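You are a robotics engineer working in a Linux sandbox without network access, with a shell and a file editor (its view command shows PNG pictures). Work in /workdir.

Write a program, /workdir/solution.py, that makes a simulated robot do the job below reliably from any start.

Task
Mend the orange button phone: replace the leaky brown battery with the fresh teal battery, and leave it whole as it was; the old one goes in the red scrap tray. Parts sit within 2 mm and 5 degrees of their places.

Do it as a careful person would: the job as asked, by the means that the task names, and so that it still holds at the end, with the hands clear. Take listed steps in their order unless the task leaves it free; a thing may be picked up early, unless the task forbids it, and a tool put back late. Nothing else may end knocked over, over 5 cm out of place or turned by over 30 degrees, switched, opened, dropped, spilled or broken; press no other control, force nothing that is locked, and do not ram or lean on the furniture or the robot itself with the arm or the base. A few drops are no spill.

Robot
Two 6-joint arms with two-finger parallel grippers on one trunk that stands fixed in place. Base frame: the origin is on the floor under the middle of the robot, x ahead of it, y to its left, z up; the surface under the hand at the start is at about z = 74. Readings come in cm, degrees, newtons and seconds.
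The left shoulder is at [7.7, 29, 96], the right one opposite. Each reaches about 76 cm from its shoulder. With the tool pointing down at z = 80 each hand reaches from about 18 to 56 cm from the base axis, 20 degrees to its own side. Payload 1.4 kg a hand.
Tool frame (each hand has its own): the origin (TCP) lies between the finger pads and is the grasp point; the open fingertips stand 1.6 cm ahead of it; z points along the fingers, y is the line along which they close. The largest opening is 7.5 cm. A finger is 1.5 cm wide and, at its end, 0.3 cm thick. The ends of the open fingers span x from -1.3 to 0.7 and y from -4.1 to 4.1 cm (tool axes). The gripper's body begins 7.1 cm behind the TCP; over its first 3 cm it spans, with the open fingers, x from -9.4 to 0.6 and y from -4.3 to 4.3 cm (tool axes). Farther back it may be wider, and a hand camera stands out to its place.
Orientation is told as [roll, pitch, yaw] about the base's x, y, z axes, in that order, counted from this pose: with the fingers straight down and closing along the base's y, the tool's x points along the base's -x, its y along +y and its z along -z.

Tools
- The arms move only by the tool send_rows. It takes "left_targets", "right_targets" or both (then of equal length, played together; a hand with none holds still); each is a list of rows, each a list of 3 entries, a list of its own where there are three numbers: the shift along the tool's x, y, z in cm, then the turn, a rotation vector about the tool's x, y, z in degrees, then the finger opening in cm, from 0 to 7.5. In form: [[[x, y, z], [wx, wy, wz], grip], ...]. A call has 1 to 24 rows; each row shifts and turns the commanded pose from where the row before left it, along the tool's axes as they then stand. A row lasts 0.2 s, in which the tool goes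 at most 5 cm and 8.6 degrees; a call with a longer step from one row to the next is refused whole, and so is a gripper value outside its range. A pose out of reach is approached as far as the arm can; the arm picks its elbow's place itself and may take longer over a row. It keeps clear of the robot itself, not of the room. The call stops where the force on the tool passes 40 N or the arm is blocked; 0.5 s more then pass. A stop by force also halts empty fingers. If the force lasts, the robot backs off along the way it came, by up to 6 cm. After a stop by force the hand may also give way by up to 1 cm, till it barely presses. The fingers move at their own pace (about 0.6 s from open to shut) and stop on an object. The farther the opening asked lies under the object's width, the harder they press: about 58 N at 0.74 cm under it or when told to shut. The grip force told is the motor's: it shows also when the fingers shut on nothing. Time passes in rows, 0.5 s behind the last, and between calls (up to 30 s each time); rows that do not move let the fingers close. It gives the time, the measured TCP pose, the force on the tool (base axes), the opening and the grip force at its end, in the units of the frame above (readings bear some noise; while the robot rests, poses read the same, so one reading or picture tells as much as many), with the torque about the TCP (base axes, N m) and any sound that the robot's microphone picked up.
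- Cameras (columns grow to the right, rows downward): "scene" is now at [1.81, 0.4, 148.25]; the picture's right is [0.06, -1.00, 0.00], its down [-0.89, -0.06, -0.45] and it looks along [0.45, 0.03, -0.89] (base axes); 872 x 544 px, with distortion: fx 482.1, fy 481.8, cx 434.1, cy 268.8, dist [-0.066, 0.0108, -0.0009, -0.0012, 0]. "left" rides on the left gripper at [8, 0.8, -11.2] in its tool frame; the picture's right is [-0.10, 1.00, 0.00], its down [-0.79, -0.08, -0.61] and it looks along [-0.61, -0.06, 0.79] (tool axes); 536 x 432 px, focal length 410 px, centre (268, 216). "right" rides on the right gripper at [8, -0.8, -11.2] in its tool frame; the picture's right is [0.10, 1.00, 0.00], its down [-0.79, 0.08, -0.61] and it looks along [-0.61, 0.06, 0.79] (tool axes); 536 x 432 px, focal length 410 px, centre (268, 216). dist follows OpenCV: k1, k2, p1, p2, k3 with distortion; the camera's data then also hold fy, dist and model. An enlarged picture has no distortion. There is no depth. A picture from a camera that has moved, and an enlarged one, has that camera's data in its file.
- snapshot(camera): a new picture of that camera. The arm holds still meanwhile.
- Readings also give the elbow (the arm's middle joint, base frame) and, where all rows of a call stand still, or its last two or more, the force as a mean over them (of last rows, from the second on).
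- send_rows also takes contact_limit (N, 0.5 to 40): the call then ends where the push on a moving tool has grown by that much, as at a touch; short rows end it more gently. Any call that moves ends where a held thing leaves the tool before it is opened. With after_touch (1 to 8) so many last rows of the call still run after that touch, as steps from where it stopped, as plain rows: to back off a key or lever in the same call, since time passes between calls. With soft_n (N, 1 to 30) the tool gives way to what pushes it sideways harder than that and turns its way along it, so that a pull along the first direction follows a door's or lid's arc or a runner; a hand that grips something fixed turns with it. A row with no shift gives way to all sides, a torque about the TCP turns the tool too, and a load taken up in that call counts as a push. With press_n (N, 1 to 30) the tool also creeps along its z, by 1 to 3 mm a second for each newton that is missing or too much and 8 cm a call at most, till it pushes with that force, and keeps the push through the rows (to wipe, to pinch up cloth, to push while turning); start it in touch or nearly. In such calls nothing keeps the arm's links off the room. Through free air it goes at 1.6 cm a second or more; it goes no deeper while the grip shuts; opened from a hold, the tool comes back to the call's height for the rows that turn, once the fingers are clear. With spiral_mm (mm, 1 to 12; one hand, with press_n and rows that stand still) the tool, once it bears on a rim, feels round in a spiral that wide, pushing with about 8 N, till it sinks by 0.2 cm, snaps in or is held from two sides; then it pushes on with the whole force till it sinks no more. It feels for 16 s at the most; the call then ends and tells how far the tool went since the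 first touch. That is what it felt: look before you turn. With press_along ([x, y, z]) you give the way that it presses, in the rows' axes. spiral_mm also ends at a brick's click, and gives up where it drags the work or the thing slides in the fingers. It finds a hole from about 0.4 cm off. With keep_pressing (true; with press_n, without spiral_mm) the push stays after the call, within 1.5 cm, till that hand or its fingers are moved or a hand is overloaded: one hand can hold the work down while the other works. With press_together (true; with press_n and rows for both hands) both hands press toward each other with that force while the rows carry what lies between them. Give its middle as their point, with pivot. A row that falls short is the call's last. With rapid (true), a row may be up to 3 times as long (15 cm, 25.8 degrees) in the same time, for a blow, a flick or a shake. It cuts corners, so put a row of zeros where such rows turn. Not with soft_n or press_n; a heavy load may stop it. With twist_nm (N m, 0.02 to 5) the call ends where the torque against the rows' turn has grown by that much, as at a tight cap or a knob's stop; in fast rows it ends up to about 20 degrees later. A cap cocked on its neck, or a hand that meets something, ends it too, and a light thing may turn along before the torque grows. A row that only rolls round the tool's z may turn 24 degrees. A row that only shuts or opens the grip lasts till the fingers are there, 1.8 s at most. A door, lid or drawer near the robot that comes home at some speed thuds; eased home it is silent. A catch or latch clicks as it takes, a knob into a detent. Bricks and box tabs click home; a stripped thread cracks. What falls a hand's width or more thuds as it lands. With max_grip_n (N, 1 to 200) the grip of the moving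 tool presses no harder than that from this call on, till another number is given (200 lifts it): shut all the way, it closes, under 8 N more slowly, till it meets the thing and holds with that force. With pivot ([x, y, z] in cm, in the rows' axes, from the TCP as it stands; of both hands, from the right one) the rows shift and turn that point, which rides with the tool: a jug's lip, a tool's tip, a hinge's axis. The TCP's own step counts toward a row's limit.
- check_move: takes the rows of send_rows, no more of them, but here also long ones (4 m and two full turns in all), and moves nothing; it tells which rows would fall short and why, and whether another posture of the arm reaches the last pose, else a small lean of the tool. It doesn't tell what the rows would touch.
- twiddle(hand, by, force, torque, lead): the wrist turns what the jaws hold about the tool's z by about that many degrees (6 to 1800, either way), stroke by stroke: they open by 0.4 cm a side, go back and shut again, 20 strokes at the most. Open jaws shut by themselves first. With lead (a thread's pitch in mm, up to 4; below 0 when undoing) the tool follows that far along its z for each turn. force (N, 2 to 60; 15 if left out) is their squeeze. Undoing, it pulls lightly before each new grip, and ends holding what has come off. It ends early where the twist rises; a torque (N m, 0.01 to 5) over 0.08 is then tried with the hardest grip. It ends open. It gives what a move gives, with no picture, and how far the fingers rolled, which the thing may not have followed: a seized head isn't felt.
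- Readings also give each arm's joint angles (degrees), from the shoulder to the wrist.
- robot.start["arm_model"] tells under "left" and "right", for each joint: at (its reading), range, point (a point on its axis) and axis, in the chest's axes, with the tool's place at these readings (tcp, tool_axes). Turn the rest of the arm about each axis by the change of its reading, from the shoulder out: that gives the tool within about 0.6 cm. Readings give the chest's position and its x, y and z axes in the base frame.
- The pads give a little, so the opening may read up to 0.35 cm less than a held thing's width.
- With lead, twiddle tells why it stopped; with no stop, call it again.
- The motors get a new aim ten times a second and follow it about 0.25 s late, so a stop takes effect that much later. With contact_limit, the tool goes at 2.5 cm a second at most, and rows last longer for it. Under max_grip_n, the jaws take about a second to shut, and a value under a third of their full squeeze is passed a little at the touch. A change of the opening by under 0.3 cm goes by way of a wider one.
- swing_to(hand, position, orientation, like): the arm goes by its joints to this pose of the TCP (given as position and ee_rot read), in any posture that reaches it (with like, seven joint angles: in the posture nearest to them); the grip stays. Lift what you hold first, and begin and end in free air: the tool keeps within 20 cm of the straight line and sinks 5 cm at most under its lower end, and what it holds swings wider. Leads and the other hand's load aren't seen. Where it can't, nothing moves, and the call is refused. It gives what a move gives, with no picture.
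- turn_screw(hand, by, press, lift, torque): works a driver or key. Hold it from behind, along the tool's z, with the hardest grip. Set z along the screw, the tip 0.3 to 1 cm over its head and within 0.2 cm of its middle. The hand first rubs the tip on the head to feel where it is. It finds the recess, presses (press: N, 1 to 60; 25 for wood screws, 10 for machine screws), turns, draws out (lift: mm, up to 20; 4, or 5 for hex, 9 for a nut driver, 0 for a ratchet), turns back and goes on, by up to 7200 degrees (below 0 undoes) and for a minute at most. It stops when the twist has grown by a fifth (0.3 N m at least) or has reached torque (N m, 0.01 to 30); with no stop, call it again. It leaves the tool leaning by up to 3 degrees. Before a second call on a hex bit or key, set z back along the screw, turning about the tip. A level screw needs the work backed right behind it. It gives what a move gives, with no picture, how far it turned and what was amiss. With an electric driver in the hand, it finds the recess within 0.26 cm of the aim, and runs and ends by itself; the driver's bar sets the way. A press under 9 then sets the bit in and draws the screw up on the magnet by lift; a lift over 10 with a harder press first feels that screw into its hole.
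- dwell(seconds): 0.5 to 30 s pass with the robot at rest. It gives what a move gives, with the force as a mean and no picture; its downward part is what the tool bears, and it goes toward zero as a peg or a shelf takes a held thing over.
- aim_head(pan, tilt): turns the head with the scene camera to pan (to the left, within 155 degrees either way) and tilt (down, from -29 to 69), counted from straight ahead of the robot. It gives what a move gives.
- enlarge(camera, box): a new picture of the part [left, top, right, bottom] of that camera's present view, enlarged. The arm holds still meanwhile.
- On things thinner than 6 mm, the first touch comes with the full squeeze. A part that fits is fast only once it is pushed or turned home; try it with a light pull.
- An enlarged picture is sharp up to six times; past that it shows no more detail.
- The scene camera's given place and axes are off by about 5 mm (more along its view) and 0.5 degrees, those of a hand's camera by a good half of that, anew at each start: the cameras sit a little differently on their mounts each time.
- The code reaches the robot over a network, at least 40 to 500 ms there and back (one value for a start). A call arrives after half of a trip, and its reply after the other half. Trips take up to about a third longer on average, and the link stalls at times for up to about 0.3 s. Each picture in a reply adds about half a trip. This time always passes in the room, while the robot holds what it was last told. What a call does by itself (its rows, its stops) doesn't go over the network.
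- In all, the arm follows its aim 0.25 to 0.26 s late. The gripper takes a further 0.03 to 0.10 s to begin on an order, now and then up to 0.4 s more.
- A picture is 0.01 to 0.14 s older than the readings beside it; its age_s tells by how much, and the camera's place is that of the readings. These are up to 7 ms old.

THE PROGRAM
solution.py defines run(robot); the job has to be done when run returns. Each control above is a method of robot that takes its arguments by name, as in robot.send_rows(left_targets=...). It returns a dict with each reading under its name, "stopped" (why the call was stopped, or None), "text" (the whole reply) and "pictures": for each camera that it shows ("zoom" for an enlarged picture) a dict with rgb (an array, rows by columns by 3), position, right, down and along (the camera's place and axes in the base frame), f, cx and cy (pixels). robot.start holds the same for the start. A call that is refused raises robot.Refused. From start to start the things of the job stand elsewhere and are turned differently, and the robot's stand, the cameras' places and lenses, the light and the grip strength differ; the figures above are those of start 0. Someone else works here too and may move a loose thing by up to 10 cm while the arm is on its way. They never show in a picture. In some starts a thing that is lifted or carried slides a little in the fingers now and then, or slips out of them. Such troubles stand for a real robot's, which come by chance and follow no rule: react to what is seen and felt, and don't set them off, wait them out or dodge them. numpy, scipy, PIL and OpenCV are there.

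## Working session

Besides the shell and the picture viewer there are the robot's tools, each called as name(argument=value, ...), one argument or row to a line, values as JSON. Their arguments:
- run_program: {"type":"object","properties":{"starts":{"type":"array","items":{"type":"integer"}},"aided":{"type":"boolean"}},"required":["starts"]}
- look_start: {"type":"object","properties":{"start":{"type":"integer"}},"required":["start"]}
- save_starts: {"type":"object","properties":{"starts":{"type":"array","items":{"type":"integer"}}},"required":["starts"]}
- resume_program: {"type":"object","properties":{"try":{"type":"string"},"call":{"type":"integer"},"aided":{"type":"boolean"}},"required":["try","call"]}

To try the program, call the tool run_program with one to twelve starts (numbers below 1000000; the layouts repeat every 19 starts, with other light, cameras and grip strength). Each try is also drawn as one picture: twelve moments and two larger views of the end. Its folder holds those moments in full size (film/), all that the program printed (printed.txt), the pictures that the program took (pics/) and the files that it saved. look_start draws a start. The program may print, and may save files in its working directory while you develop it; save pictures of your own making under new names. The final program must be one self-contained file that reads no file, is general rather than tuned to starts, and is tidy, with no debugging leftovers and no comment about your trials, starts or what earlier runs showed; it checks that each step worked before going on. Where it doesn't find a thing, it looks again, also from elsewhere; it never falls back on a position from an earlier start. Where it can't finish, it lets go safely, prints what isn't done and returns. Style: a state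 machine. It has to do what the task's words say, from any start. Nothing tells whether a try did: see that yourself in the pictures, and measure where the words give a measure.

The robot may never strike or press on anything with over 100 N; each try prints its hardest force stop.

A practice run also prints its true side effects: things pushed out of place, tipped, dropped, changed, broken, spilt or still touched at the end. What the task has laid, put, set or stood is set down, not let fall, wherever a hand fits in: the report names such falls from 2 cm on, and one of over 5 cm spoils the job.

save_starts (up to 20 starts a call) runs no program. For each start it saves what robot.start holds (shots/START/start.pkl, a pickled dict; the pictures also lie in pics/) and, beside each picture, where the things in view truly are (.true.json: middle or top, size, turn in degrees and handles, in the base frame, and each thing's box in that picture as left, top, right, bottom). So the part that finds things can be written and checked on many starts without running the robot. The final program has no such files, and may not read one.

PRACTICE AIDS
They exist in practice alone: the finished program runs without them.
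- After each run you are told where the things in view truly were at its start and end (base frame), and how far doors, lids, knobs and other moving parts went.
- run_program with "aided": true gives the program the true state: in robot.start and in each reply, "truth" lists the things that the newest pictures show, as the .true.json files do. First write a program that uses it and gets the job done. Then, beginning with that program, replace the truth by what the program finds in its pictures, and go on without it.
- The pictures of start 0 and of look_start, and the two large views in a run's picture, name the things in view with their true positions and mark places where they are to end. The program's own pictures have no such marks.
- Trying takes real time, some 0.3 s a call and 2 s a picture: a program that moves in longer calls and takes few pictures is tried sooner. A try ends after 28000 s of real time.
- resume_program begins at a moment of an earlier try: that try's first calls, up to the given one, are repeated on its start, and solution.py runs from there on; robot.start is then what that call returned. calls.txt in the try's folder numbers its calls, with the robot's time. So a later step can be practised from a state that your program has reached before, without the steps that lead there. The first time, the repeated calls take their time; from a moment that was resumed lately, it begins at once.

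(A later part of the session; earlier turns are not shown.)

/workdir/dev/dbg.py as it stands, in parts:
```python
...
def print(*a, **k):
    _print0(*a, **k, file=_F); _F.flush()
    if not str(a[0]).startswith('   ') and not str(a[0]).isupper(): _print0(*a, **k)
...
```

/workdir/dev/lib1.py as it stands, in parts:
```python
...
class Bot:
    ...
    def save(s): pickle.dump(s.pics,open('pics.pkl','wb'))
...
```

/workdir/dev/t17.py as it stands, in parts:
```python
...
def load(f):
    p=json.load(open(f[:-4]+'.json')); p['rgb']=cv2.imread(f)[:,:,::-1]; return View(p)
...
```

```bash
cd /workdir && sed -n 1,420p src/c_task.py
```

```text
# ---------------------------------------------------------------- planning

# How deep the fingertips go beside each part, and how hard they squeeze it.
GRIP_DEPTH = {COVER: 0.45, OLD: 0.3, FRESH: 0.3}
SQUEEZE = {COVER: 25, OLD: 20, FRESH: 20}
# How high a carried part's underside passes above the phone's top, without and with the tray on its way.
OVER_PHONE, OVER_TRAY = 1.2, 2.0


def within(pose, thing, thing_pose, margin):
    """Whether the pose lies over the thing's footprint, grown by this margin."""
    return np.all(abs((inv(thing_pose) @ pose)[:2, 3]) < np.array(thing.size[:2]) / 2 + margin)


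def fingertip_on_head(side, yaw, slant, azimuth):
    """The pose, in the phone's frame, of shut fingers that lean in from one side to hold the head down."""
    leaning = turn(z=azimuth * side) @ turn(y=slant) @ turn(z=(yaw - azimuth) * side)
    return shift(3.0, 0.6 * side) @ leaning @ DOWN @ shift(z=-1.6)


def plan_opening(hands, phone, tray):
    """The hand that lifts the cover, its grip, and the other hand's pose on the head, with most room around them."""
    plans = []
    for lifter in hands:
        holder = lifter.other
        grips = [(pitch, shift(0.7) @ astride(0.65, pitch)) for pitch in (16, 22, 28, 35)]
        grips = [(pitch, grip, lifter.arm.posture(phone @ BACK @ grip, 5)) for pitch, grip in grips
                 if lifter.arm.ease(phone @ BACK @ grip)]
        for yaw, slant, azimuth in product((-45, -30, -15, 0, 15, 30), (42, 48, 55), (30, 45, 65, 85, 100, 115)):
            touch = fingertip_on_head(holder.side, yaw, slant, azimuth)
            if not (grips and 55 < azimuth - yaw < 125 and holder.arm.ease(phone @ touch)):
                continue
            holding, holder_ease = holder.arm.posture(phone @ touch, 0)
            body = holding[holding[:, 3] > 1.2]
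            floor = [TABLE + (4 if within(shift(*ball[:3]), TRAY, tray, ball[3] + 1) else 2) for ball in body]
            headroom = (body[:, 2] - body[:, 3] - floor).min()
            room = 2 * min(headroom, 1) + 0.6 * min(holder.arm.before_leaflet(holding), 5)
            for pitch, grip, (lifting, lifter_ease) in grips:
                between = min(gap(lifting[lifting[:, 3] > 0.95], holding), 3)
                merit = room + between + 1.5 * (holder_ease + lifter_ease) - 0.03 * (slant + abs(pitch - 28))
                if between > 0.3:
                    plans.append((merit, lifter, grip, touch))
    if not plans:
        raise Trouble("the two hands cannot both reach the phone")
    return max(plans, key=itemgetter(0))[1:]


Grasp = namedtuple("Grasp", "ease pitch hand grip")


def grasps_of(hands, part, tilt=0.0, off_centre=0.0):
    """All the ways in which a hand might grip a part. Leaning forward is a last resort, close to the robot's stand."""
    depth = GRIP_DEPTH[part] * (1 - tilt / 90)
    return [Grasp(1 if pitch >= 0 else 0.25, pitch, hand, shift(off_centre) @ turn(z=way) @ astride(depth, pitch))
            for way, pitch, hand in product((0, 180), (0, 12, 25, -12), hands)]


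def easiest_goal(hand, grip, goals):
    """The ease and the goal that suits this grip best; earlier goals are preferred."""
    return max(((hand.arm.ease(goal @ grip) * 0.97 ** i, goal) for i, goal in enumerate(goals)), key=itemgetter(0))


def reaching(grasps, poses, leeway=1):
    """Those of the grasps that reach one of these poses, the easiest and most upright first."""
    rated = (grasp._replace(ease=min(grasp.ease, leeway * easiest_goal(grasp.hand, grasp.grip, poses)[0]))
             for grasp in grasps)
    return sorted((each for each in rated if each.ease), key=lambda each: -each.ease * (1 - each.pitch / 250))


def way_off_walls(part, pose, phone, tray):
    """The way, in its own frame, to draw a part beside which the phone or the tray's wall leaves a finger no room."""
    for thing, where, length, margin in ((OPEN, phone, 0.6, 0), (TRAY, tray, 2.5, 1.2)):
        beside = [shift(x, side * (part.size[1] / 2 + 0.5)) for x in (-length, 0, length) for side in (1, -1)]
        taken = [point[:3, 3] for point in beside if within(pose @ point, thing, where, margin)
                 and not (thing is TRAY and within(pose @ point, thing, where, -1.8))]
        if taken:
            way = -np.sum(taken, 0) - (0.01, 0, 0)
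            return 4 * way / norm(way)
    return None


# ---------------------------------------------------------------- the job

State = Enum("State", "PREPARE SURVEY LIFT_COVER FIND_PART DRAW_CLEAR TAKE_PART PUT_ASIDE SCRAP_OLD SEAT_FRESH "
                      "SEAT_COVER FASTEN_COVER INSPECT RECOVER GIVE_UP DONE")
DELIVERY = {OLD: State.SCRAP_OLD, FRESH: State.SEAT_FRESH, COVER: State.SEAT_COVER}
HOME = {FRESH: BAY, COVER: BACK}
MOST_TROUBLES, MOST_IN_ONE_STAGE = 30, 8


class Repair:
    """The job as a state machine. Each state has a method of its name, which gives the next state."""

    def __init__(self, robot):
        self.link = Link(robot)
        self.hands = right, left = Hand(self.link, "right"), Hand(self.link, "left")
        right.pair_with(left)
        left.pair_with(right)
        self.head = Head(self.link, self.hands)
        self.hand = right  # the one at work
        self.overview = self.phone = self.tray = None
        self.to_do = [OLD, FRESH, COVER]  # the parts that have yet to get to their places
        self.closed, self.cover_aside = True, False
        self.part = self.look = COVER  # the part in work, and what it looks like where it lies
        self.place = self.way = None  # its pose, and the way to draw it clear
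        self.blocked = self.drawn = 0  # how often that part could not be gripped, and was drawn clear
        self.troubles, self.failed = Counter(), None

    def step(self, state):
        try:
            return getattr(self, state.name.lower())()
        except Trouble as trouble:
            print(f"  trouble: {trouble}")
            self.failed, stage = state, (state, len(self.to_do))
            self.troubles[stage] += 1
            self.blocked += isinstance(trouble, Blocked)
            hopeless = sum(self.troubles.values()) >= MOST_TROUBLES or self.troubles[stage] >= MOST_IN_ONE_STAGE
            return State.GIVE_UP if hopeless else State.RECOVER

    # Helpers

    def locate(self, *things, hints=()):
        """The first of these things that is found, and its pose. The head looks round, then the hands do."""
        for hand in self.hands:
            hand.park()
        for pan, tilt in ((0, 62), (25, 58), (-25, 58)):
            self.head.aim(pan, tilt)
            view = self.head.look()
            self.overview = self.overview if pan else view
            for thing in things:
                pose = self.head.find(thing, view, hints)
                if pose is not None:
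                    return thing, pose
        for hand, y in product(self.hands, (28, 8)):
            hand.other.park()
            hand.go(shift(38, y * hand.side, TABLE + 14) @ DOWN, within=2)
            view = hand.look()
            for thing in things:
                seen = best_of(search(view, thing, (36, y * hand.side, TABLE + thing.top), 20))
                if seen.quality > GOOD:
                    hand.park()
                    return thing, seen.pose
        raise Trouble(f"the {things[0].name} is nowhere to be seen")

    def find_phone(self):
        """Whether the phone is closed, and its pose. A fallen part may hide it, or only make it look closed."""
        try:
            look, pose = self.locate(CLOSED, OPEN)
        except Trouble:
            if self.link.catch == "pop" and within(self.locate(self.part)[1], OPEN, self.phone, 3):
                return False, self.phone
            raise
        if look is OPEN:
            self.link.catch = "pop"
        else:
            self.cover_aside = False
        return self.link.catch != "pop", pose

    def goals_for(self, part):
        if part is OLD:
            return [shift(*self.tray[:2, 3], TABLE + 1) @ shift(-nearer) @ turn(z=yaw + way)
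                    for nearer, yaw, way in product((0, 2), (0, -25, 25, -50, 50), (0, 180))]
        return [self.phone @ HOME[part]]

    def delivering(self, part, grasps):
        """Those of the grasps that reach the part's goal. The tray calls for less precision than the phone."""
        return reaching(grasps, self.goals_for(part), leeway=2 if part is OLD else 1)

    def resting_place(self, part, grasps, shunned=()):
        """One of the grasps, and a free place that it reaches and from which some hand can take the part onward."""
        points = [point for point in free_places(self.overview, self.phone, self.hand.arm.leaflet)
                  if all(apart(shift(*point), other) > 7 for other in shunned)]
        spread = points[::len(points) // 150 + 1]
        onward = self.delivering(part, grasps_of(self.hands, part))
        aligned, any_way = heading(self.phone) + np.array([0, 30, -30]), (0, 45, -45, 90, -90)
        for least, some, yaws in ((0.7, points[:100], aligned), (0.3, spread, aligned), (0, spread, any_way)):
            now, later = ([grasp for grasp in each if grasp.ease > least] for each in (grasps, onward))
            for grasp, point, yaw in product(now if later else (), some, yaws):
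                pose = shift(*point) @ shift(z=part.size[2]) @ turn(z=yaw)
                if all(any(each.ease > least for each in reaching(either, [pose])) for either in ([grasp], later)):
                    return grasp, pose
        raise Trouble(f"no hand can take the {part.name} to a free place")

    def choose_grasp(self, part, pose):
        """A grasp and the state that follows: straight to the goal, or else by way of a free place."""
        grasps = reaching(grasps_of(self.hands, part, lean(pose), (0, -1.2, 1.2)[self.blocked % 3]), [pose])
        hides_phone = part is not OLD and within(pose, OPEN, self.phone, 2)
        if part is self.to_do[0] and not hides_phone and (direct := self.delivering(part, grasps)):
            return direct[0], DELIVERY[part]
        return self.resting_place(part, grasps)[0], State.PUT_ASIDE

    def way_clear(self, part, pose):
        """The way, in its own frame, to draw a part so that the fingers fit beside it, or None.

        A part on the phone or one that leans is better gripped as it is, since drawing could flip it.
        """
        if within(pose, OPEN, self.phone, 0) or lean(pose) > 5 and self.blocked < 3 or self.drawn > 3:
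            return None
        way = way_off_walls(part, pose, self.phone, self.tray)
        if way is None and self.blocked:
            strips = (pose @ shift(y=side * (part.size[1] / 2 + 1)) for side in (1, -1))
            bare_left, bare_right = (self.overview.share("table", strip, 2, 0.5) for strip in strips)
            way = (0, np.copysign(4, bare_left - bare_right), 0) if abs(bare_left - bare_right) > 0.4 else None
        if self.blocked > 2 or way is not None and self.drawn % 3 == 2:
            return -np.copysign(6, (inv(pose) @ self.phone)[0, 3]), 0, 0
        return way

    def carry(self, goal):
        start = self.hand.pose @ self.hand.hold
        way = [shift(*point) for point in np.linspace(start[:3, 3], goal[:3, 3], 20)]
        room = OVER_TRAY if any(within(point, TRAY, self.tray, 6) for point in way) else OVER_PHONE
        self.hand.carry(goal, self.phone[2, 3] + room)

    def carry_to_phone(self, spot_on_it):
        """Bring the held part over the phone, also where that has been moved meanwhile."""
        for _ in range(3):
            self.carry(self.phone @ spot_on_it)
            before, self.phone = self.phone, self.hand.track(OPEN, self.phone)
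            if apart(before, self.phone) < 1.5:
                return
            if not self.hand.arm.ease(self.phone @ spot_on_it @ inv(self.hand.hold)):
                break
        raise Trouble("the phone has moved out of the hand's reach")

    def cover_error(self):
        """How far the held cover is from its place."""
        self.phone = self.hand.track(OPEN, self.phone)
        return offset(inv(self.phone) @ self.hand.pose @ self.hand.hold, BACK)

    def pull_cover(self):
        """Pull in small steps, each of which undoes the soft arm's drift, and stop before the phone comes along."""
        hand, start, risen = self.hand, self.hand.pose, 0
        for _ in range(6):
            if self.link.catch == "pop" or risen > 1:
                break
            hand.move(shift(z=risen + 0.9) @ start, 0.3)
            risen = hand.pose[2, 3] - start[2, 3]
        if self.link.catch != "pop" and self.cover_error()[2] < 0.6:
            raise Trouble("the cover does not come off")

    def check_battery(self):
        """Make sure, from close above, that the fresh battery lies flat in its bay."""
        view = self.hand.look()
        self.phone = self.hand.track(OPEN, self.phone, view)
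        fresh = follow(view, FRESH, self.phone @ BAY, TRACKED)
        error = offset(inv(self.phone) @ fresh.pose, BAY) if fresh.quality > FAIR else np.full(6, np.inf)
        if np.any(abs(error - (0, 0, -0.15, 0, 0, 0)) > (0.25, 0.25, 0.3, 1.8, 1.8, 4)):
            self.to_do = [FRESH, COVER]
            raise Trouble("the fresh battery does not lie in its bay")

    # States

    def prepare(self):
        for hand in self.hands:
            hand.calibrate()
            hand.park()
        return State.SURVEY

    def survey(self):
        """With both hands out of the way, see how things stand."""
        _, self.tray = self.locate(TRAY)
        leaflet = find_leaflet(self.overview)
        for hand in self.hands:
            hand.arm.leaflet = leaflet
        if OLD in self.to_do and self.cover_aside and holds_old_battery(self.overview, self.tray):
            self.to_do.remove(OLD)
        self.closed, self.phone = self.find_phone()
        if self.closed and FRESH in self.to_do:
            return State.LIFT_COVER
        if self.closed and COVER in self.to_do:
            self.to_do.remove(COVER)
        return State.FIND_PART if self.to_do else State.INSPECT

    def lift_cover(self):
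        """One fingertip holds the phone's head down while the other hand pulls the cover off its catch."""
        lifter, grip, touch = plan_opening(self.hands, self.phone, self.tray)
        self.hand, holder, self.part, self.cover_aside = lifter, lifter.other, COVER, False
        holder.asked_opening, lifter.asked_opening = 5.0, 7.3
        standby = shift(2, 4 * holder.side) @ touch
        held = still(CLOSED, self.phone, holder.hover(CLOSED, self.phone, standby))
        holder.jaws(0, 3, max_grip_n=20)
        self.phone = still(CLOSED, self.phone, lifter.hover(CLOSED, self.phone, BACK @ grip))
        self.phone = lifter.straddle(COVER, CLOSED, self.phone, BACK @ grip)
        lifter.clasp(COVER, self.phone @ BACK, 45)
        held = holder.track(CLOSED, held)
        holder.way_out = shift(z=HOVER) @ held @ standby
        holder.go(held @ shift(0.5, 0, 1.5) @ touch, 1.0)
        held = holder.align(CLOSED, held, shift(z=0.5) @ touch, (0.3, 0.4, 0.4))
        force = min(14 + 3 * self.troubles[State.LIFT_COVER, len(self.to_do)], 23)
        holder.press(force, held[:3, :3] @ (-0.05, 0.2 * holder.side, -1), 20, keep_pressing=True)
        self.pull_cover()
        for x, y in ((-0.2, 0), (-0.5, 3.5)):
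            lifter.go(self.phone @ shift(x, y * lifter.side, 2.3) @ BACK @ inv(lifter.hold), 0.7)
        holder.park()
        self.link.catch = "pop"
        return State.PUT_ASIDE

    def find_part(self):
        """Find the next part; first, though, a cover that lies astray. See whether the fingers fit beside it."""
        part = self.to_do[0] if self.closed or self.cover_aside else COVER
        look, hints = part, [self.phone @ BAY] if part is OLD and not self.closed else []
        if part is COVER and self.overview.share("orange", self.phone @ BACK, 3, 2) > 0.5:
            look, hints = COVER_ON_PHONE, [self.phone @ BACK]
        self.look, self.place = self.locate(look, hints=hints)
        self.part, self.way = part, self.way_clear(part, self.place)
        return State.TAKE_PART if self.way is None else State.DRAW_CLEAR

    def draw_clear(self):
        part, pose = self.part, self.place
        self.blocked, self.drawn = 0, self.drawn + 1
        grasps = reaching(reaching(grasps_of(self.hands, part, lean(pose)), [pose]), [pose @ shift(*self.way)])
        if not grasps:
            return State.TAKE_PART
        _, _, self.hand, grip = grasps[0]
        self.hand.asked_opening = 5.0
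        self.hand.draw(part, still(part, pose, self.hand.hover(part, pose, grip)), grip, self.way)
        return State.SURVEY

    def take_part(self):
        part, pose = self.part, self.place
        for _ in range(3):
            (_, _, hand, grip), following = self.choose_grasp(part, pose)
            self.hand = hand
            hand.other.park()
            hand.asked_opening = part.size[1] + 2.5
            if following in (State.SEAT_FRESH, State.SEAT_COVER):
                self.phone = still(OPEN, self.phone, hand.hover(OPEN, self.phone, HOME[part] @ grip))
                if part is COVER:
                    self.check_battery()
            guess, pose = pose, hand.hover(self.look, pose, grip)
            if not has_moved(guess, pose):
                self.cover_aside = self.cover_aside and part is not COVER
                hand.clasp(part, hand.straddle(part, self.look, pose, grip), SQUEEZE[part])
                self.blocked = self.drawn = 0
                return following
        raise Trouble(f"the {part.name} does not stay in one place")

    def put_aside(self):
        hand, part, shunned = self.hand, self.hand.part, []
        for _ in range(4):
            _, goal = self.resting_place(part, [Grasp(1, 0, hand, inv(hand.hold))], shunned)
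            self.carry(goal)
            if hand.look().share("table", goal @ shift(z=-part.size[2]), 4.2, 3.2) > 0.85:
                hand.set_down()
                self.cover_aside = self.cover_aside or part is COVER
                return State.SURVEY
            shunned.append(goal)
        raise Trouble(f"there is no free place for the {part.name}")

    def scrap_old(self):
        hand = self.hand
        for _ in range(4):
            ease, goal = easiest_goal(hand, inv(hand.hold), self.goals_for(OLD))
            if not ease:
                break
            self.carry(goal)
            view, rim = hand.look(), shift(z=TRAY.size[2] - 1) @ goal
            if view.share("red", rim, 4.2, 3.7) > 0.95:
                laid = hand.set_down()
                if not within(hand.track(OLD, laid), OLD, laid, 0):
                    raise Trouble("the old battery has not stayed in the tray")
                self.to_do.remove(OLD)
                return State.SURVEY
            seen = next(spot(view, TRAY, rim[:3, 3], 16, 16, least=0.1), None)
            if seen is None:
                break
            self.tray = seen.pose
        raise Trouble("the tray is no longer where the hand can get at it")

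    def seat_fresh(self):
        """The battery goes down till it lies in the bay or the fingertips stand on the bay's walls."""
        self.carry_to_phone(BAY)
        landed = np.clip(self.hand.grip_depth - 0.17, 0.15, 0.33)
        self.phone = self.hand.seat(self.phone, BAY, rim=0.6, play=(0.14, 0.12), landed=landed)
        self.hand.release()
        self.hand.rise(3)
        self.check_battery()
        self.to_do.remove(FRESH)
        return State.SURVEY

    def seat_cover(self):
        """The cover comes down a little short of the phone's head, so that it cannot catch on it."""
        self.carry_to_phone(shift(-1) @ BACK)
        self.phone = self.hand.seat(self.phone, shift(-0.25) @ BACK, rim=0.8, play=(0.22, 0.16), landed=0.3)
        return State.FASTEN_COVER

    def fasten_cover(self):
        """Slide the cover home. Unless its catch is heard by then, press it and try it with a light pull."""
        hand, start = self.hand, self.phone
        for _ in range(4):
            if self.link.catch == "snap":
                break
            error = self.cover_error()
            if apart(self.phone, start) > 1.2 or norm(error[:2]) > 1.2 or abs(error[5]) > 6:
                raise Trouble("the cover does not slide home")
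            hand.nudge(self.phone @ shift(z=-0.1) @ BACK @ inv(hand.hold))
        if self.link.catch != "snap":
            hand.press(min(9 + 4 * self.troubles[State.FASTEN_COVER, len(self.to_do)], 17), -self.phone[:3, 2])
            hand.lift_off()
            if self.link.catch != "snap" and abs(self.cover_error()[2]) > 0.2:
                raise Trouble("the cover's catch does not take")
            self.link.catch = "snap"
            hand.lower()
        hand.release()
        hand.rise(3)
        return State.SURVEY

    def inspect(self):
        if not holds_old_battery(self.overview, self.tray) and not within(self.locate(OLD)[1], TRAY, self.tray, -1):
            self.to_do.append(OLD)
            raise Trouble("the old battery is not in the tray")
        print("The phone has its fresh battery and is closed; the old battery is in the scrap tray.")
        return State.DONE

    def recover(self):
        """Free the hands. A part that is surely loose goes to a free place; any other is set down where it is."""
        hand = self.hand
        if hand.part and self.failed is State.LIFT_COVER and self.link.catch != "pop":
```

```bash
cd /workdir && sed -n '421,$p' src/c_task.py
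```

```text
            hand.lower()
        hand.other.park()
        if hand.part and self.failed in (*DELIVERY.values(), State.FASTEN_COVER) and self.link.catch != "snap":
            return State.PUT_ASIDE
        if hand.part:
            hand.set_down()
        elif hand.pose[2, 3] < TABLE + 7:
            hand.jaws(min(max(hand.opening, hand.asked_opening) + 0.5, 7.5), 3)
        return State.SURVEY if all(each.mount is not None for each in self.hands) else State.PREPARE

    def give_up(self):
        for hand in (self.hand.other, self.hand):
            with suppress(Trouble):
                if hand.part:
                    hand.set_down()
                hand.park()
        print("Not done:", ", ".join(f"the {part.name} is not in its place" for part in self.to_do) or "the last check")
        return State.DONE


def run(robot):
    repair, state = Repair(robot), State.PREPARE
    while state is not State.DONE:
        print(state.name)
        state = repair.step(state)
```

```bash
cd /workdir && cat dev/dbg.py dev/mk.sh dev/rp.py dev/mont.py; python3 - <<'E'
from PIL import Image
d='runs/060_start5012/pics/'
ims=[Image.open(d+n).convert('RGB') for n in ('012_zoom.png','015_right.png','019_left.png','003_right.png','007_left.png','034_left.png')]
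W=Image.new('RGB',(536*3,432*2))
for i,im in enumerate(ims): W.paste(im.resize((536,432)),(536*(i%3),432*(i//3)))
W.save('v/a.jpg',quality=88)
E
```

```text
# ======== development logging ========
import sys as _sys, pickle as _pickle, time as _time
np.set_printoptions(precision=2, suppress=True, linewidth=200)
_F = open('log.txt', 'w'); _print0 = print
def print(*a, **k):
    _print0(*a, **k, file=_F); _F.flush()
    if not str(a[0]).startswith('   ') and not str(a[0]).isupper(): _print0(*a, **k)
_LOG = []; _N = [0]; _TRUTH = {}
def _who(d=2):
    f = _sys._getframe(d); names = []
    while f and len(names) < 3:
        if not f.f_code.co_name.startswith(('<', '_')): names.append(f.f_code.co_name)
        f = f.f_back
    return '<'.join(names)
def _tr(r):
    for t in r.get('truth', []) or []:
        if 'centre' in t and any(k in t['name'] for k in ('phone', 'battery', 'tray', 'pad')) and 'leaflet' not in t['name']:
            v = (t['centre'], t['yaw'] + 90, t['tilt'], t['foot_top_z'])
            if _TRUTH.get(t['name']) != v: print('        TRUE', t['name'], *v)
            _TRUTH[t['name']] = v
_act0 = Link.act
def _act(self, control, **a):
    r = _act0(self, control, **a)
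    h = 'left' if 'left_targets' in a else 'right' if 'right_targets' in a else None
    if h:
        extra = [l for l in r['text'].split('\n') if not l.startswith(('left_', 'right_', 'chest', 'head', 'clock', 'left joints', 'right joints')) and l.strip()]
        rows = np.array([[*x[0], *x[1]] for x in a[h + '_targets']])
        print('      %s t%.0f %s n%d by' % (h[0].upper(), r['clock'], _who(3), len(rows)), rows.sum(0), '->', r[h + '_position'], r[h + '_ee_rot'], 'F', r[h + '_ft_force'], 'w', r[h + '_width'], (r['stopped'] or '')[:60], [e[:100] for e in extra if 'stopped in row' not in e] or '')
    _tr(r); return r
Link.act = _act
def _picture(self, camera, box=None):
    r = self.robot.snapshot(camera=camera) if box is None else self.robot.enlarge(camera=camera, box=[float(e) for e in box])
    _N[0] += 1; _tr(r); p = r['pictures'][camera if box is None else 'zoom']; _LAST[:] = [p]
    return p
_LAST = []
Link.picture = _picture
_vinit = View.__init__
def _vi(self, picture, pose=None):
    _vinit(self, picture, pose); self.n = _N[0]; self.meta = {k: v for k, v in picture.items() if k != 'rgb'}
View.__init__ = _vi
def _note(kind, view, thing, guess, s, doubt=None):
    _LOG.append(dict(kind=kind, n=view.n, meta=view.meta, cam=view.pose, hidden=np.packbits(view.hidden), thing=thing.name, guess=guess, pose=s.pose, q=s.quality, doubt=doubt, truth=dict(_TRUTH)))
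    print('    #%d %s %s q%.2f' % (view.n, kind, thing.name, s.quality), to_six(s.pose) if s.pose is not None else None, _who(3))
_follow0, _rec0, _off0, _spot0 = follow, recognise, offset, spot
_holds0 = holds_old_battery
def holds_old_battery(view, tray):
    s = _holds0(view, tray); print('    #%d holds_old' % view.n, s); return s
def follow(view, thing, last, doubt):
    s = _follow0(view, thing, last, doubt); _note('follow', view, thing, last, s, doubt); return s
def recognise(view, thing, rough):
    s = _rec0(view, thing, rough); _note('recognise', view, thing, rough, s); return s
def spot(view, thing, *a, **k):
    s = list(islice(_spot0(view, thing, *a, **k), 30)); print('    #%d spot %s' % (view.n, thing.name), [(round(x.quality, 2), to_six(x.pose)[[0, 1, 5]]) for x in s[:4]]); return iter(s)
def offset(a, b):
    e = _off0(a, b)
    if _sys._getframe(1).f_code.co_name not in ('solve', 'move', 'nudge', 'go'): print('   ERR', e, _who())
    return e
_share0 = View.share
def _share(self, colour, *a):
    s = _share0(self, colour, *a); print('    #%d share %s %.2f' % (self.n, colour, s)); return s
View.share = _share
_hc0 = has_colour
def has_colour(view, thing, pose):
    s = _hc0(view, thing, pose)
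    if not s: print('    #%d no colour %s' % (view.n, thing.name))
    return s
_fl0 = find_leaflet
def find_leaflet(view):
    s = _fl0(view); print('    #%d leaflet' % view.n, to_six(s)); return s
_run0 = run
def run(robot):
    _tr(robot.start)
    try: _run0(robot)
    finally: _pickle.dump(_LOG, open('log.pkl', 'wb')); print('pictures', _N[0])
#!/bin/bash
cd /workdir; cat src/a_vision.py src/b_robot.py src/c_task.py "$@" > solution.py; python3 -m py_compile solution.py && wc -l solution.py
"""replay helpers"""
import json,sys,glob,pickle,os
exec(open('/workdir/src/a_vision.py').read()+open('/workdir/src/b_robot.py').read()+open('/workdir/src/c_task.py').read())
np.set_printoptions(precision=2,suppress=True,linewidth=200)
THINGS={t.name:t for t in (CLOSED,OPEN,COVER,OLD,FRESH,TRAY)}
def files(run): return sorted((f for f in glob.glob(run+'/pics/*.png') if not os.path.basename(f).startswith('000')),key=lambda f:int(os.path.basename(f).split('_')[0]))
def log(run): return pickle.load(open(run+'/log.pkl','rb'))
def view_of(run,e):
    p=dict(e['meta']); p['rgb']=cv2.imread(files(run)[e['n']-1])[:,:,::-1]; v=View(p,e['cam'])
    v.hidden=np.unpackbits(e['hidden'])[:v.hidden.size].reshape(v.hidden.shape); return v
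def overlay(v,thing,pose,k=3,crop=True):
    im=cv2.resize(np.ascontiguousarray((v.rgb*np.where(v.hidden,.6,1)[...,None])[:,:,::-1].astype('u1')),None,fx=k,fy=k,interpolation=cv2.INTER_CUBIC)
    edges=thing.models[0](place(inv(pose),v.pose[:3,3])); found,normals,seen,met=trace(v,edges,pose,2)
    px=v.project(place(pose,edges[:,:3])); ok=met&(abs(((px-found)*normals).sum(1))<1)
    for p,s,o in zip(px,seen,ok): cv2.circle(im,tuple(int(x) for x in (p+.5)*k),1,(0,255,0) if o else (0,0,255) if s else (128,128,128),-1)
    if crop:
        c=(px.min(0)+px.max(0))/2*k; r=max((px.max(0)-px.min(0)).max()/2*k+25,60)
        im=cv2.getRectSubPix(im,(int(2*r),int(2*r)),tuple(map(float,c))); im=cv2.resize(im,(500,500))
    return im
def sheet(ims,cols=3,out='/workdir/v/m.jpg'):
    while len(ims)%cols: ims.append(ims[0]*0)
    cv2.imwrite(out,np.vstack([np.hstack(ims[i:i+cols]) for i in range(0,len(ims),cols)]))
import sys,cv2,numpy as np
out=sys.argv[1]; cols=int(sys.argv[2]); w=int(sys.argv[3]); fs=sys.argv[4:]
ims=[]
for f in fs:
    im=cv2.imread(f); s=w/im.shape[1]
    im=cv2.resize(im,None,fx=s,fy=s,interpolation=cv2.INTER_AREA if s<1 else cv2.INTER_CUBIC)
    cv2.putText(im,'/'.join(f.split('/')[-3:]).replace('/pics','').replace('.png',''),(4,14),0,0.45,(0,255,255),1)
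    ims.append(im)
h=max(i.shape[0] for i in ims)
ims=[cv2.copyMakeBorder(i,0,h-i.shape[0],0,w-i.shape[1],0) for i in ims]
while len(ims)%cols: ims.append(ims[0]*0)
cv2.imwrite(out,np.vstack([np.hstack(ims[i:i+cols]) for i in range(0,len(ims),cols)]))
```

View /workdir/v/a.jpg

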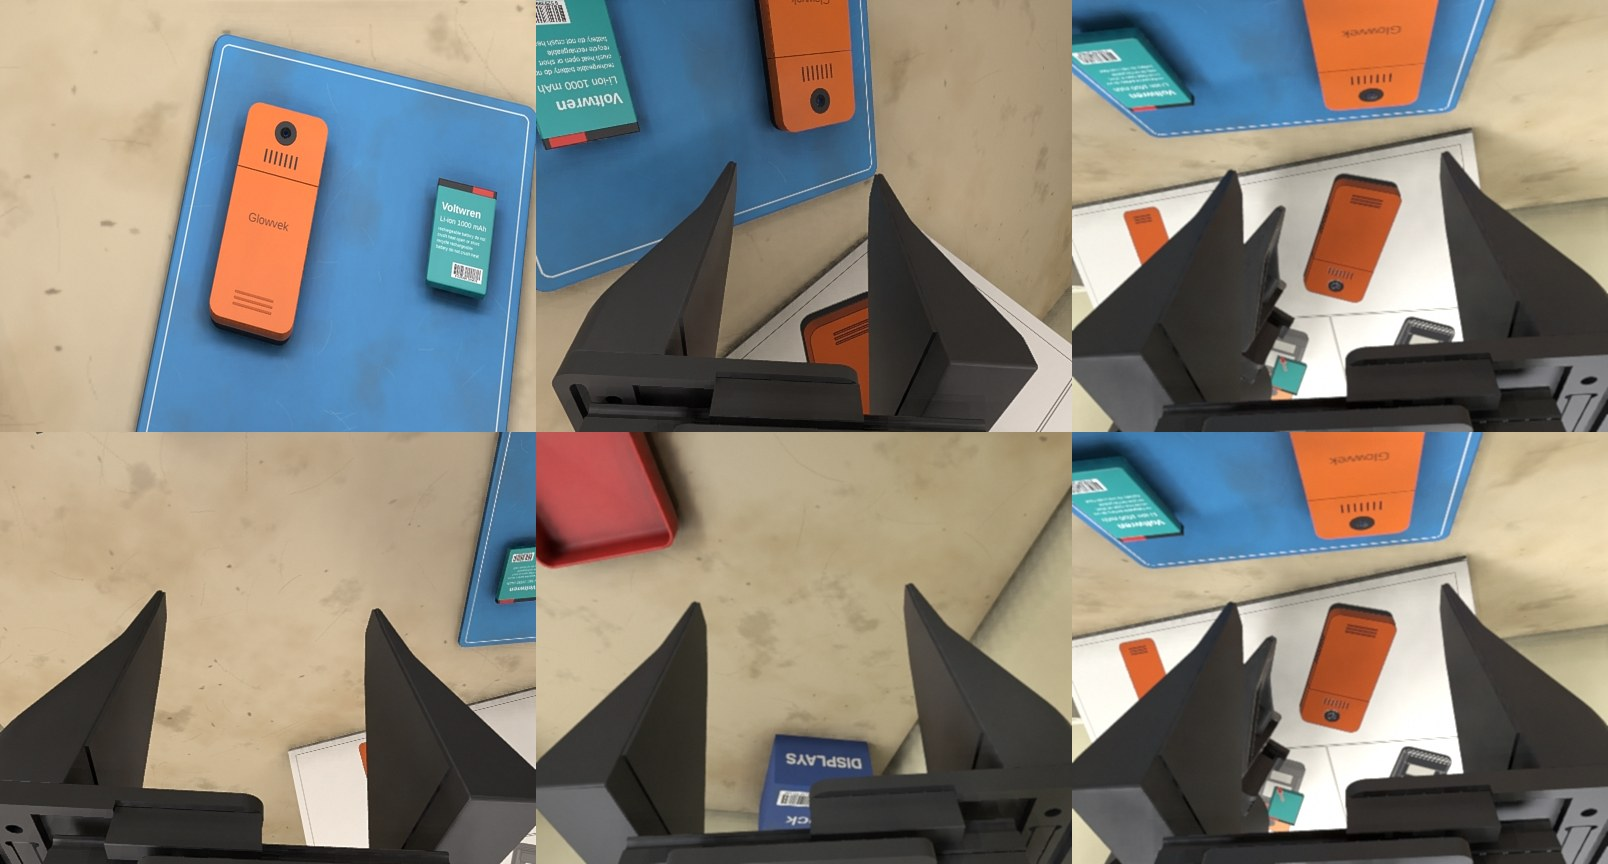

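```bash
cd /workdir && cat > dev/t90.py <<'E'
exec(open('/workdir/dev/rp.py').read())
d='runs/060_start5012/pics/'
def V(n):
    p=json.load(open(d+n+'.json')); p['rgb']=cv2.imread(d+n+'.png')[:,:,::-1]; return p
p=V('012_zoom'); print({k:v for k,v in p.items() if k!='rgb'})
for n in ('015_right','019_left','034_left'):
    p=V(n); print({k:v for k,v in p.items() if k!='rgb'})
E
python3 dev/t90.py; dev/mk.sh dev/dbg.py
```

```text
{'position': [2.01, -0.01, 148.42], 'right': [-0.0016, -1.0, 0.0], 'down': [-0.8822, 0.0014, -0.4709], 'along': [0.4709, -0.0008, -0.8822], 'f': 2297.8, 'cx': 285.4, 'cy': 296.9, 'age_s': 0.126}
{'position': [39.09, -19.2, 92.48], 'right': [0.1949, 0.748, 0.6345], 'down': [0.8434, -0.458, 0.2808], 'along': [0.5006, 0.4805, -0.7202], 'f': 409.8, 'cx': 268.0, 'cy': 216.0, 'age_s': 0.124}
{'position': [27.34, -1.35, 86.87], 'right': [0.3196, 0.9466, 0.0436], 'down': [0.2755, -0.1368, 0.9516], 'along': [0.9067, -0.2921, -0.3044], 'f': 409.8, 'cx': 268.0, 'cy': 216.0, 'age_s': 0.107}
{'position': [27.61, -0.98, 86.87], 'right': [0.3237, 0.9448, 0.0503], 'down': [0.2678, -0.1426, 0.9529], 'along': [0.9075, -0.2949, -0.2991], 'f': 409.8, 'cx': 268.0, 'cy': 216.0, 'age_s': 0.104}
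1481 solution.py
```

run_program(
  starts=[5012,5013,5016],
  aided=true,
)

```text
start 5012: the program ran to its end; ended at 196 s after 102 calls; force stops 0; side effects: none; picture: runs/061_start5012/film.png
truly, at the start (base frame, cm): orange button phone middle [40.7, -4.9, 75.3], turned -104.0 degrees; fresh teal battery middle [39.6, -15.9, 75.6], turned -103.0 degrees; orange battery cover middle [39.0, -4.5, 75.7], turned -104.0 degrees; scrap top [28.8, 18.3, 74.4], turned -67.0 degrees; red scrap tray middle [28.8, 18.3, 75.5], turned -67.0 degrees; blue repair pad middle [38.1, -9.1, 74.6], turned -103.0 degrees; battery leaflet middle [65.6, -21.7, 87.3], turned -88.0 degrees
truly, at the end (base frame, cm): orange button phone middle [40.7, -4.9, 75.3], turned -104.0 degrees; fresh teal battery middle [39.6, -15.9, 75.6], turned -103.0 degrees; orange battery cover middle [39.0, -4.5, 75.7], turned -104.0 degrees; scrap top [28.8, 18.3, 74.4], turned -67.0 degrees; red scrap tray middle [28.8, 18.3, 75.5], turned -67.0 degrees; blue repair pad middle [38.1, -9.1, 74.6], turned -103.0 degrees; battery leaflet middle [65.6, -21.7, 87.3], turned -88.0 degrees
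  trouble: the closed phone has moved
  trouble: the closed phone has moved
  trouble: the closed phone has moved
  trouble: the closed phone has moved
  trouble: the closed phone has moved
  trouble: the closed phone has moved
  trouble: the closed phone has moved
  trouble: the closed phone has moved
Not done: the old battery is not in its place, the fresh battery is not in its place, the cover is not in its place
pictures 42

start 5013: the program ran to its end; ended at 307 s after 212 calls; force stops 0; side effects: none; picture: runs/061_start5013/film.png
truly, at the start (base frame, cm): orange button phone middle [38.1, -6.4, 75.3], turned -121.0 degrees; fresh teal battery middle [42.1, -16.7, 75.6], turned -107.0 degrees; orange battery cover middle [36.6, -5.5, 75.7], turned -121.0 degrees; scrap top [45.4, 14.2, 74.4], turned -58.0 degrees; red scrap tray middle [45.4, 14.2, 75.5], turned -58.0 degrees; blue repair pad middle [41.0, -9.9, 74.6], turned -107.0 degrees; battery leaflet middle [73.2, -12.9, 87.3], turned -97.0 degrees
truly, at the end (base frame, cm): orange button phone middle [38.9, -5.4, 75.3], turned -127.0 degrees; orange battery cover middle [37.5, -4.3, 75.7], turned -127.0 degrees; leaky brown battery middle [44.9, 13.8, 74.7], turned -91.0 degrees; scrap top [45.4, 14.2, 74.4], turned -58.0 degrees; blue repair pad middle [41.0, -9.9, 74.6], turned -107.0 degrees; red scrap tray middle [45.4, 14.2, 75.5], turned -58.0 degrees
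The phone has its fresh battery and is closed; the old battery is in the scrap tray.
pictures 85

start 5016: the program ran to its end; ended at 239 s after 212 calls; force stops 0; side effects: none; picture: runs/061_start5016/film.png
truly, at the start (base frame, cm): orange button phone middle [37.4, -5.7, 75.3], turned -124.0 degrees; fresh teal battery middle [38.5, -13.6, 75.6], turned -122.0 degrees; orange battery cover middle [35.9, -4.7, 75.7], turned -124.0 degrees; scrap top [33.9, 23.1, 74.4], turned -90.0 degrees; blue repair pad middle [39.2, -6.7, 74.6], turned -122.0 degrees; red scrap tray middle [33.9, 23.1, 75.5], turned -90.0 degrees; battery leaflet middle [71.4, -16.7, 87.3], turned -77.0 degrees
truly, at the end (base frame, cm): orange button phone middle [36.7, -6.0, 75.3], turned -125.0 degrees; orange battery cover middle [35.2, -5.0, 75.7], turned -125.0 degrees; leaky brown battery middle [34.7, 23.4, 74.7], turned -91.0 degrees; scrap top [33.9, 23.1, 74.4], turned -90.0 degrees; red scrap tray middle [33.9, 23.1, 75.5], turned -90.0 degrees; blue repair pad middle [39.1, -6.7, 74.6], turned -122.0 degrees
The phone has its fresh battery and is closed; the old battery is in the scrap tray.
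pictures 86
```

```bash
cd /workdir && head -60 runs/061_start5012/log.txt | cut -c1-260
```

```text
        TRUE orange button phone [40.7, -4.9, 75.3] -14.0 0 [74.6, 76.1]
        TRUE fresh teal battery [39.6, -15.9, 75.6] -13.0 0 [75.3, 75.8]
        TRUE orange battery cover [39.0, -4.5, 75.7] -14.0 0 [75.3, 76.1]
        TRUE red scrap tray [28.8, 18.3, 75.5] 23.0 0 [74.0, 77.0]
        TRUE blue repair pad [38.1, -9.1, 74.6] -13.0 0 [74.0, 75.3]
PREPARE
      R t2 move<go<calibrate n6 by [  8.36 -16.83  -0.84   0.29  -0.36  19.98] -> [24.14, -34.05, 97.11] [0.1, -0.4, -19.9] F [1.9, 0.0, 1.0] w 7.48  
      R t3 jaws<calibrate<prepare n2 by [0. 0. 0. 0. 0. 0.] -> [24.05, -34.02, 97.05] [0.0, -0.3, -19.9] F [0.3, 0.2, -0.7] w 7.48  
      L t6 move<go<calibrate n7 by [  3.03  20.73  -0.71   0.6   -1.02 -20.18] -> [24.34, 34.15, 97.02] [-0.1, -0.5, 20.2] F [2.4, -0.3, 0.3] w 7.54  
      L t7 jaws<calibrate<prepare n2 by [0. 0. 0. 0. 0. 0.] -> [24.26, 34.16, 96.99] [0.0, -0.4, 20.2] F [1.1, -0.4, -0.1] w 7.54  
SURVEY
    #3 spot scrap tray [(0.84, array([29.75, 18.25, 25.  ]))]
    #3 leaflet [ 57.9  -23.39  74.    -0.79  29.99   2.93]
    #4 spot closed phone [(0.9, array([ 41.5,  -5.5, -15. ])), (0.74, array([ 63.75, -35.  , -15.  ])), (0.64, array([ 63.5 , -12.75, -30.  ]))]
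    #5 recognise closed phone q0.99 [ 41.31  -5.56  76.8   -0.76  -0.9  -14.26] find<locate<find_phone
LIFT_COVER
      R t16 move<go<hover n14 by [-16.94  21.64  19.53 -37.45  20.23  -5.18] -> [45.78, -12.59, 82.43] [39.4, 16.3, -8.5] F [-2.5, -0.5, 0.5] w 5.01  
    #6 follow closed phone q0.98 [ 40.46  -4.87  75.73   2.27  -4.28 -10.06] seek<hover<lift_cover
   ERR [-1.23  0.74 -0.37  1.71 -4.53  4.19] has_moved<still<lift_cover
      R t20 jaws<lift_cover<step n3 by [0. 0. 0. 0. 0. 0.] -> [45.76, -12.43, 82.33] [39.5, 16.7, -8.5] F [1.2, -0.1, -0.1] w 0.0  
      L t24 move<go<hover n19 by [ -7.32 -39.44  20.16  10.89 -33.6   33.2 ] -> [39.59, -5.28, 82.26] [-0.6, -34.7, -13.8] F [-0.9, 0.4, 0.3] w 7.54  
    #7 follow closed phone q0.41 [ 44.76  -4.98  75.22  -0.85   1.93 -14.78] seek<hover<lift_cover
    #7 spot closed phone [(0.47, array([ 38.69,  -3.36, -15.  ])), (0.39, array([ 43.44,  -4.61, -15.  ]))]
    #7 recognise closed phone q0.98 [ 40.49  -3.86  75.37   4.97  -0.47 165.47] search<best_of<seek
   ERR [ -1.21   1.75  -0.73   5.25  -1.17 179.72] has_moved<still<lift_cover
  trouble: the closed phone has moved
RECOVER
      R t28 move<go<park n10 by [ 17.57 -20.37 -20.34  37.45 -20.44   5.04] -> [24.37, -34.19, 97.18] [0.5, -0.3, -19.6] F [-1.8, 0.8, 0.3] w 0.0  
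SURVEY
      L t31 move<go<park n13 by [  7.71  38.84 -20.53 -11.05  33.71 -33.09] -> [24.44, 33.89, 96.94] [0.0, -0.3, 19.8] F [-2.1, -1.8, -2.5] w 7.54  
    #8 spot scrap tray [(0.84, array([29.75, 18.25, 25.  ]))]
    #8 leaflet [ 57.9  -23.41  74.    -0.79  29.99   2.93]
    #9 spot closed phone [(0.9, array([ 41.5,  -5.5, -15. ])), (0.74, array([ 63.75, -35.  , -15.  ])), (0.64, array([ 63.5 , -12.75, -30.  ]))]
    #10 recognise closed phone q0.99 [ 41.31  -5.56  76.8   -0.77  -0.9  -14.26] find<locate<find_phone
LIFT_COVER
      R t40 move<go<hover n14 by [-16.69  21.61  19.84 -37.09  20.17  -4.91] -> [45.71, -12.43, 82.19] [38.9, 16.2, -8.7] F [-5.6, -0.7, 0.6] w 4.98  
    #11 follow closed phone q0.99 [ 40.36  -4.91  75.67   2.27  -4.23 -10.06] seek<hover<lift_cover
   ERR [-1.33  0.71 -0.43  1.73 -4.47  4.2 ] has_moved<still<lift_cover
      R t44 jaws<lift_cover<step n3 by [0. 0. 0. 0. 0. 0.] -> [45.78, -12.33, 82.22] [39.4, 16.4, -8.7] F [-0.9, 0.0, 0.7] w 0.02  
      L t48 move<go<hover n18 by [ -7.47 -39.04  20.01  10.61 -33.88  33.15] -> [40.21, -4.95, 82.12] [-0.2, -34.7, -14.0] F [-1.9, 1.2, 0.3] w 7.54  
    #12 follow closed phone q0.41 [ 44.95  -5.04  75.2   -0.61   2.52 -14.52] seek<hover<lift_cover
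    #12 spot closed phone [(0.46, array([ 38.95,  -3.36, -15.  ])), (0.38, array([ 43.7 ,  -4.61, -15.  ]))]
    #12 recognise closed phone q1.00 [ 40.5   -3.9   75.41   4.93  -0.38 165.46] search<best_of<seek
   ERR [ -1.19   1.71  -0.69   5.22  -1.07 179.71] has_moved<still<lift_cover
  trouble: the closed phone has moved
RECOVER
      R t51 move<go<park n10 by [ 17.5  -20.43 -20.53  37.42 -20.09   4.97] -> [24.33, -34.03, 97.32] [0.1, -0.7, -19.8] F [0.3, 1.1, 0.3] w 0.02  
SURVEY
      L t54 move<go<park n13 by [  8.32  38.57 -20.72 -10.7   33.72 -33.17] -> [24.3, 34.07, 96.64] [0.2, -0.6, 20.2] F [0.3, -0.5, -1.5] w 7.54  
    #13 spot scrap tray [(0.84, array([29.75, 18.25, 25.  ]))]
    #13 leaflet [ 57.9  -23.39  74.    -0.79  29.99   2.93]
    #14 spot closed phone [(0.89, array([ 41.5,  -5.5, -15. ])), (0.74, array([ 63.75, -35.  , -15.  ])), (0.64, array([ 63.5 , -12.75, -30.  ]))]
    #15 recognise closed phone q0.99 [ 41.31  -5.56  76.8   -0.77  -0.9  -14.26] find<locate<find_phone
LIFT_COVER
      R t63 move<go<hover n14 by [-16.68  21.46  19.89 -37.4   20.59  -4.93] -> [45.54, -12.63, 82.24] [39.2, 16.6, -8.8] F [1.1, 0.2, 0.2] w 4.99  
    #16 follow closed phone q0.98 [ 40.58  -4.93  75.74   2.37  -4.51 -10.21] seek<hover<lift_cover
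   ERR [-1.12  0.69 -0.36  1.79 -4.77  4.04] has_moved<still<lift_cover
      R t67 jaws<lift_cover<step n3 by [0. 0. 0. 0. 0. 0.] -> [45.51, -12.48, 82.03] [39.3, 16.9, -8.7] F [1.7, -0.1, 0.0] w 0.02  
      L t71 move<go<hover n18 by [ -7.47 -39.34  19.73  10.91 -33.59  33.47] -> [40.04, -5.22, 82.32] [-0.1, -34.9, -14.4] F [-0.7, 2.1, -0.3] w 7.54  
    #17 follow closed phone q0.42 [ 44.86  -4.99  75.23  -0.84   1.92 -14.73] seek<hover<lift_cover
```

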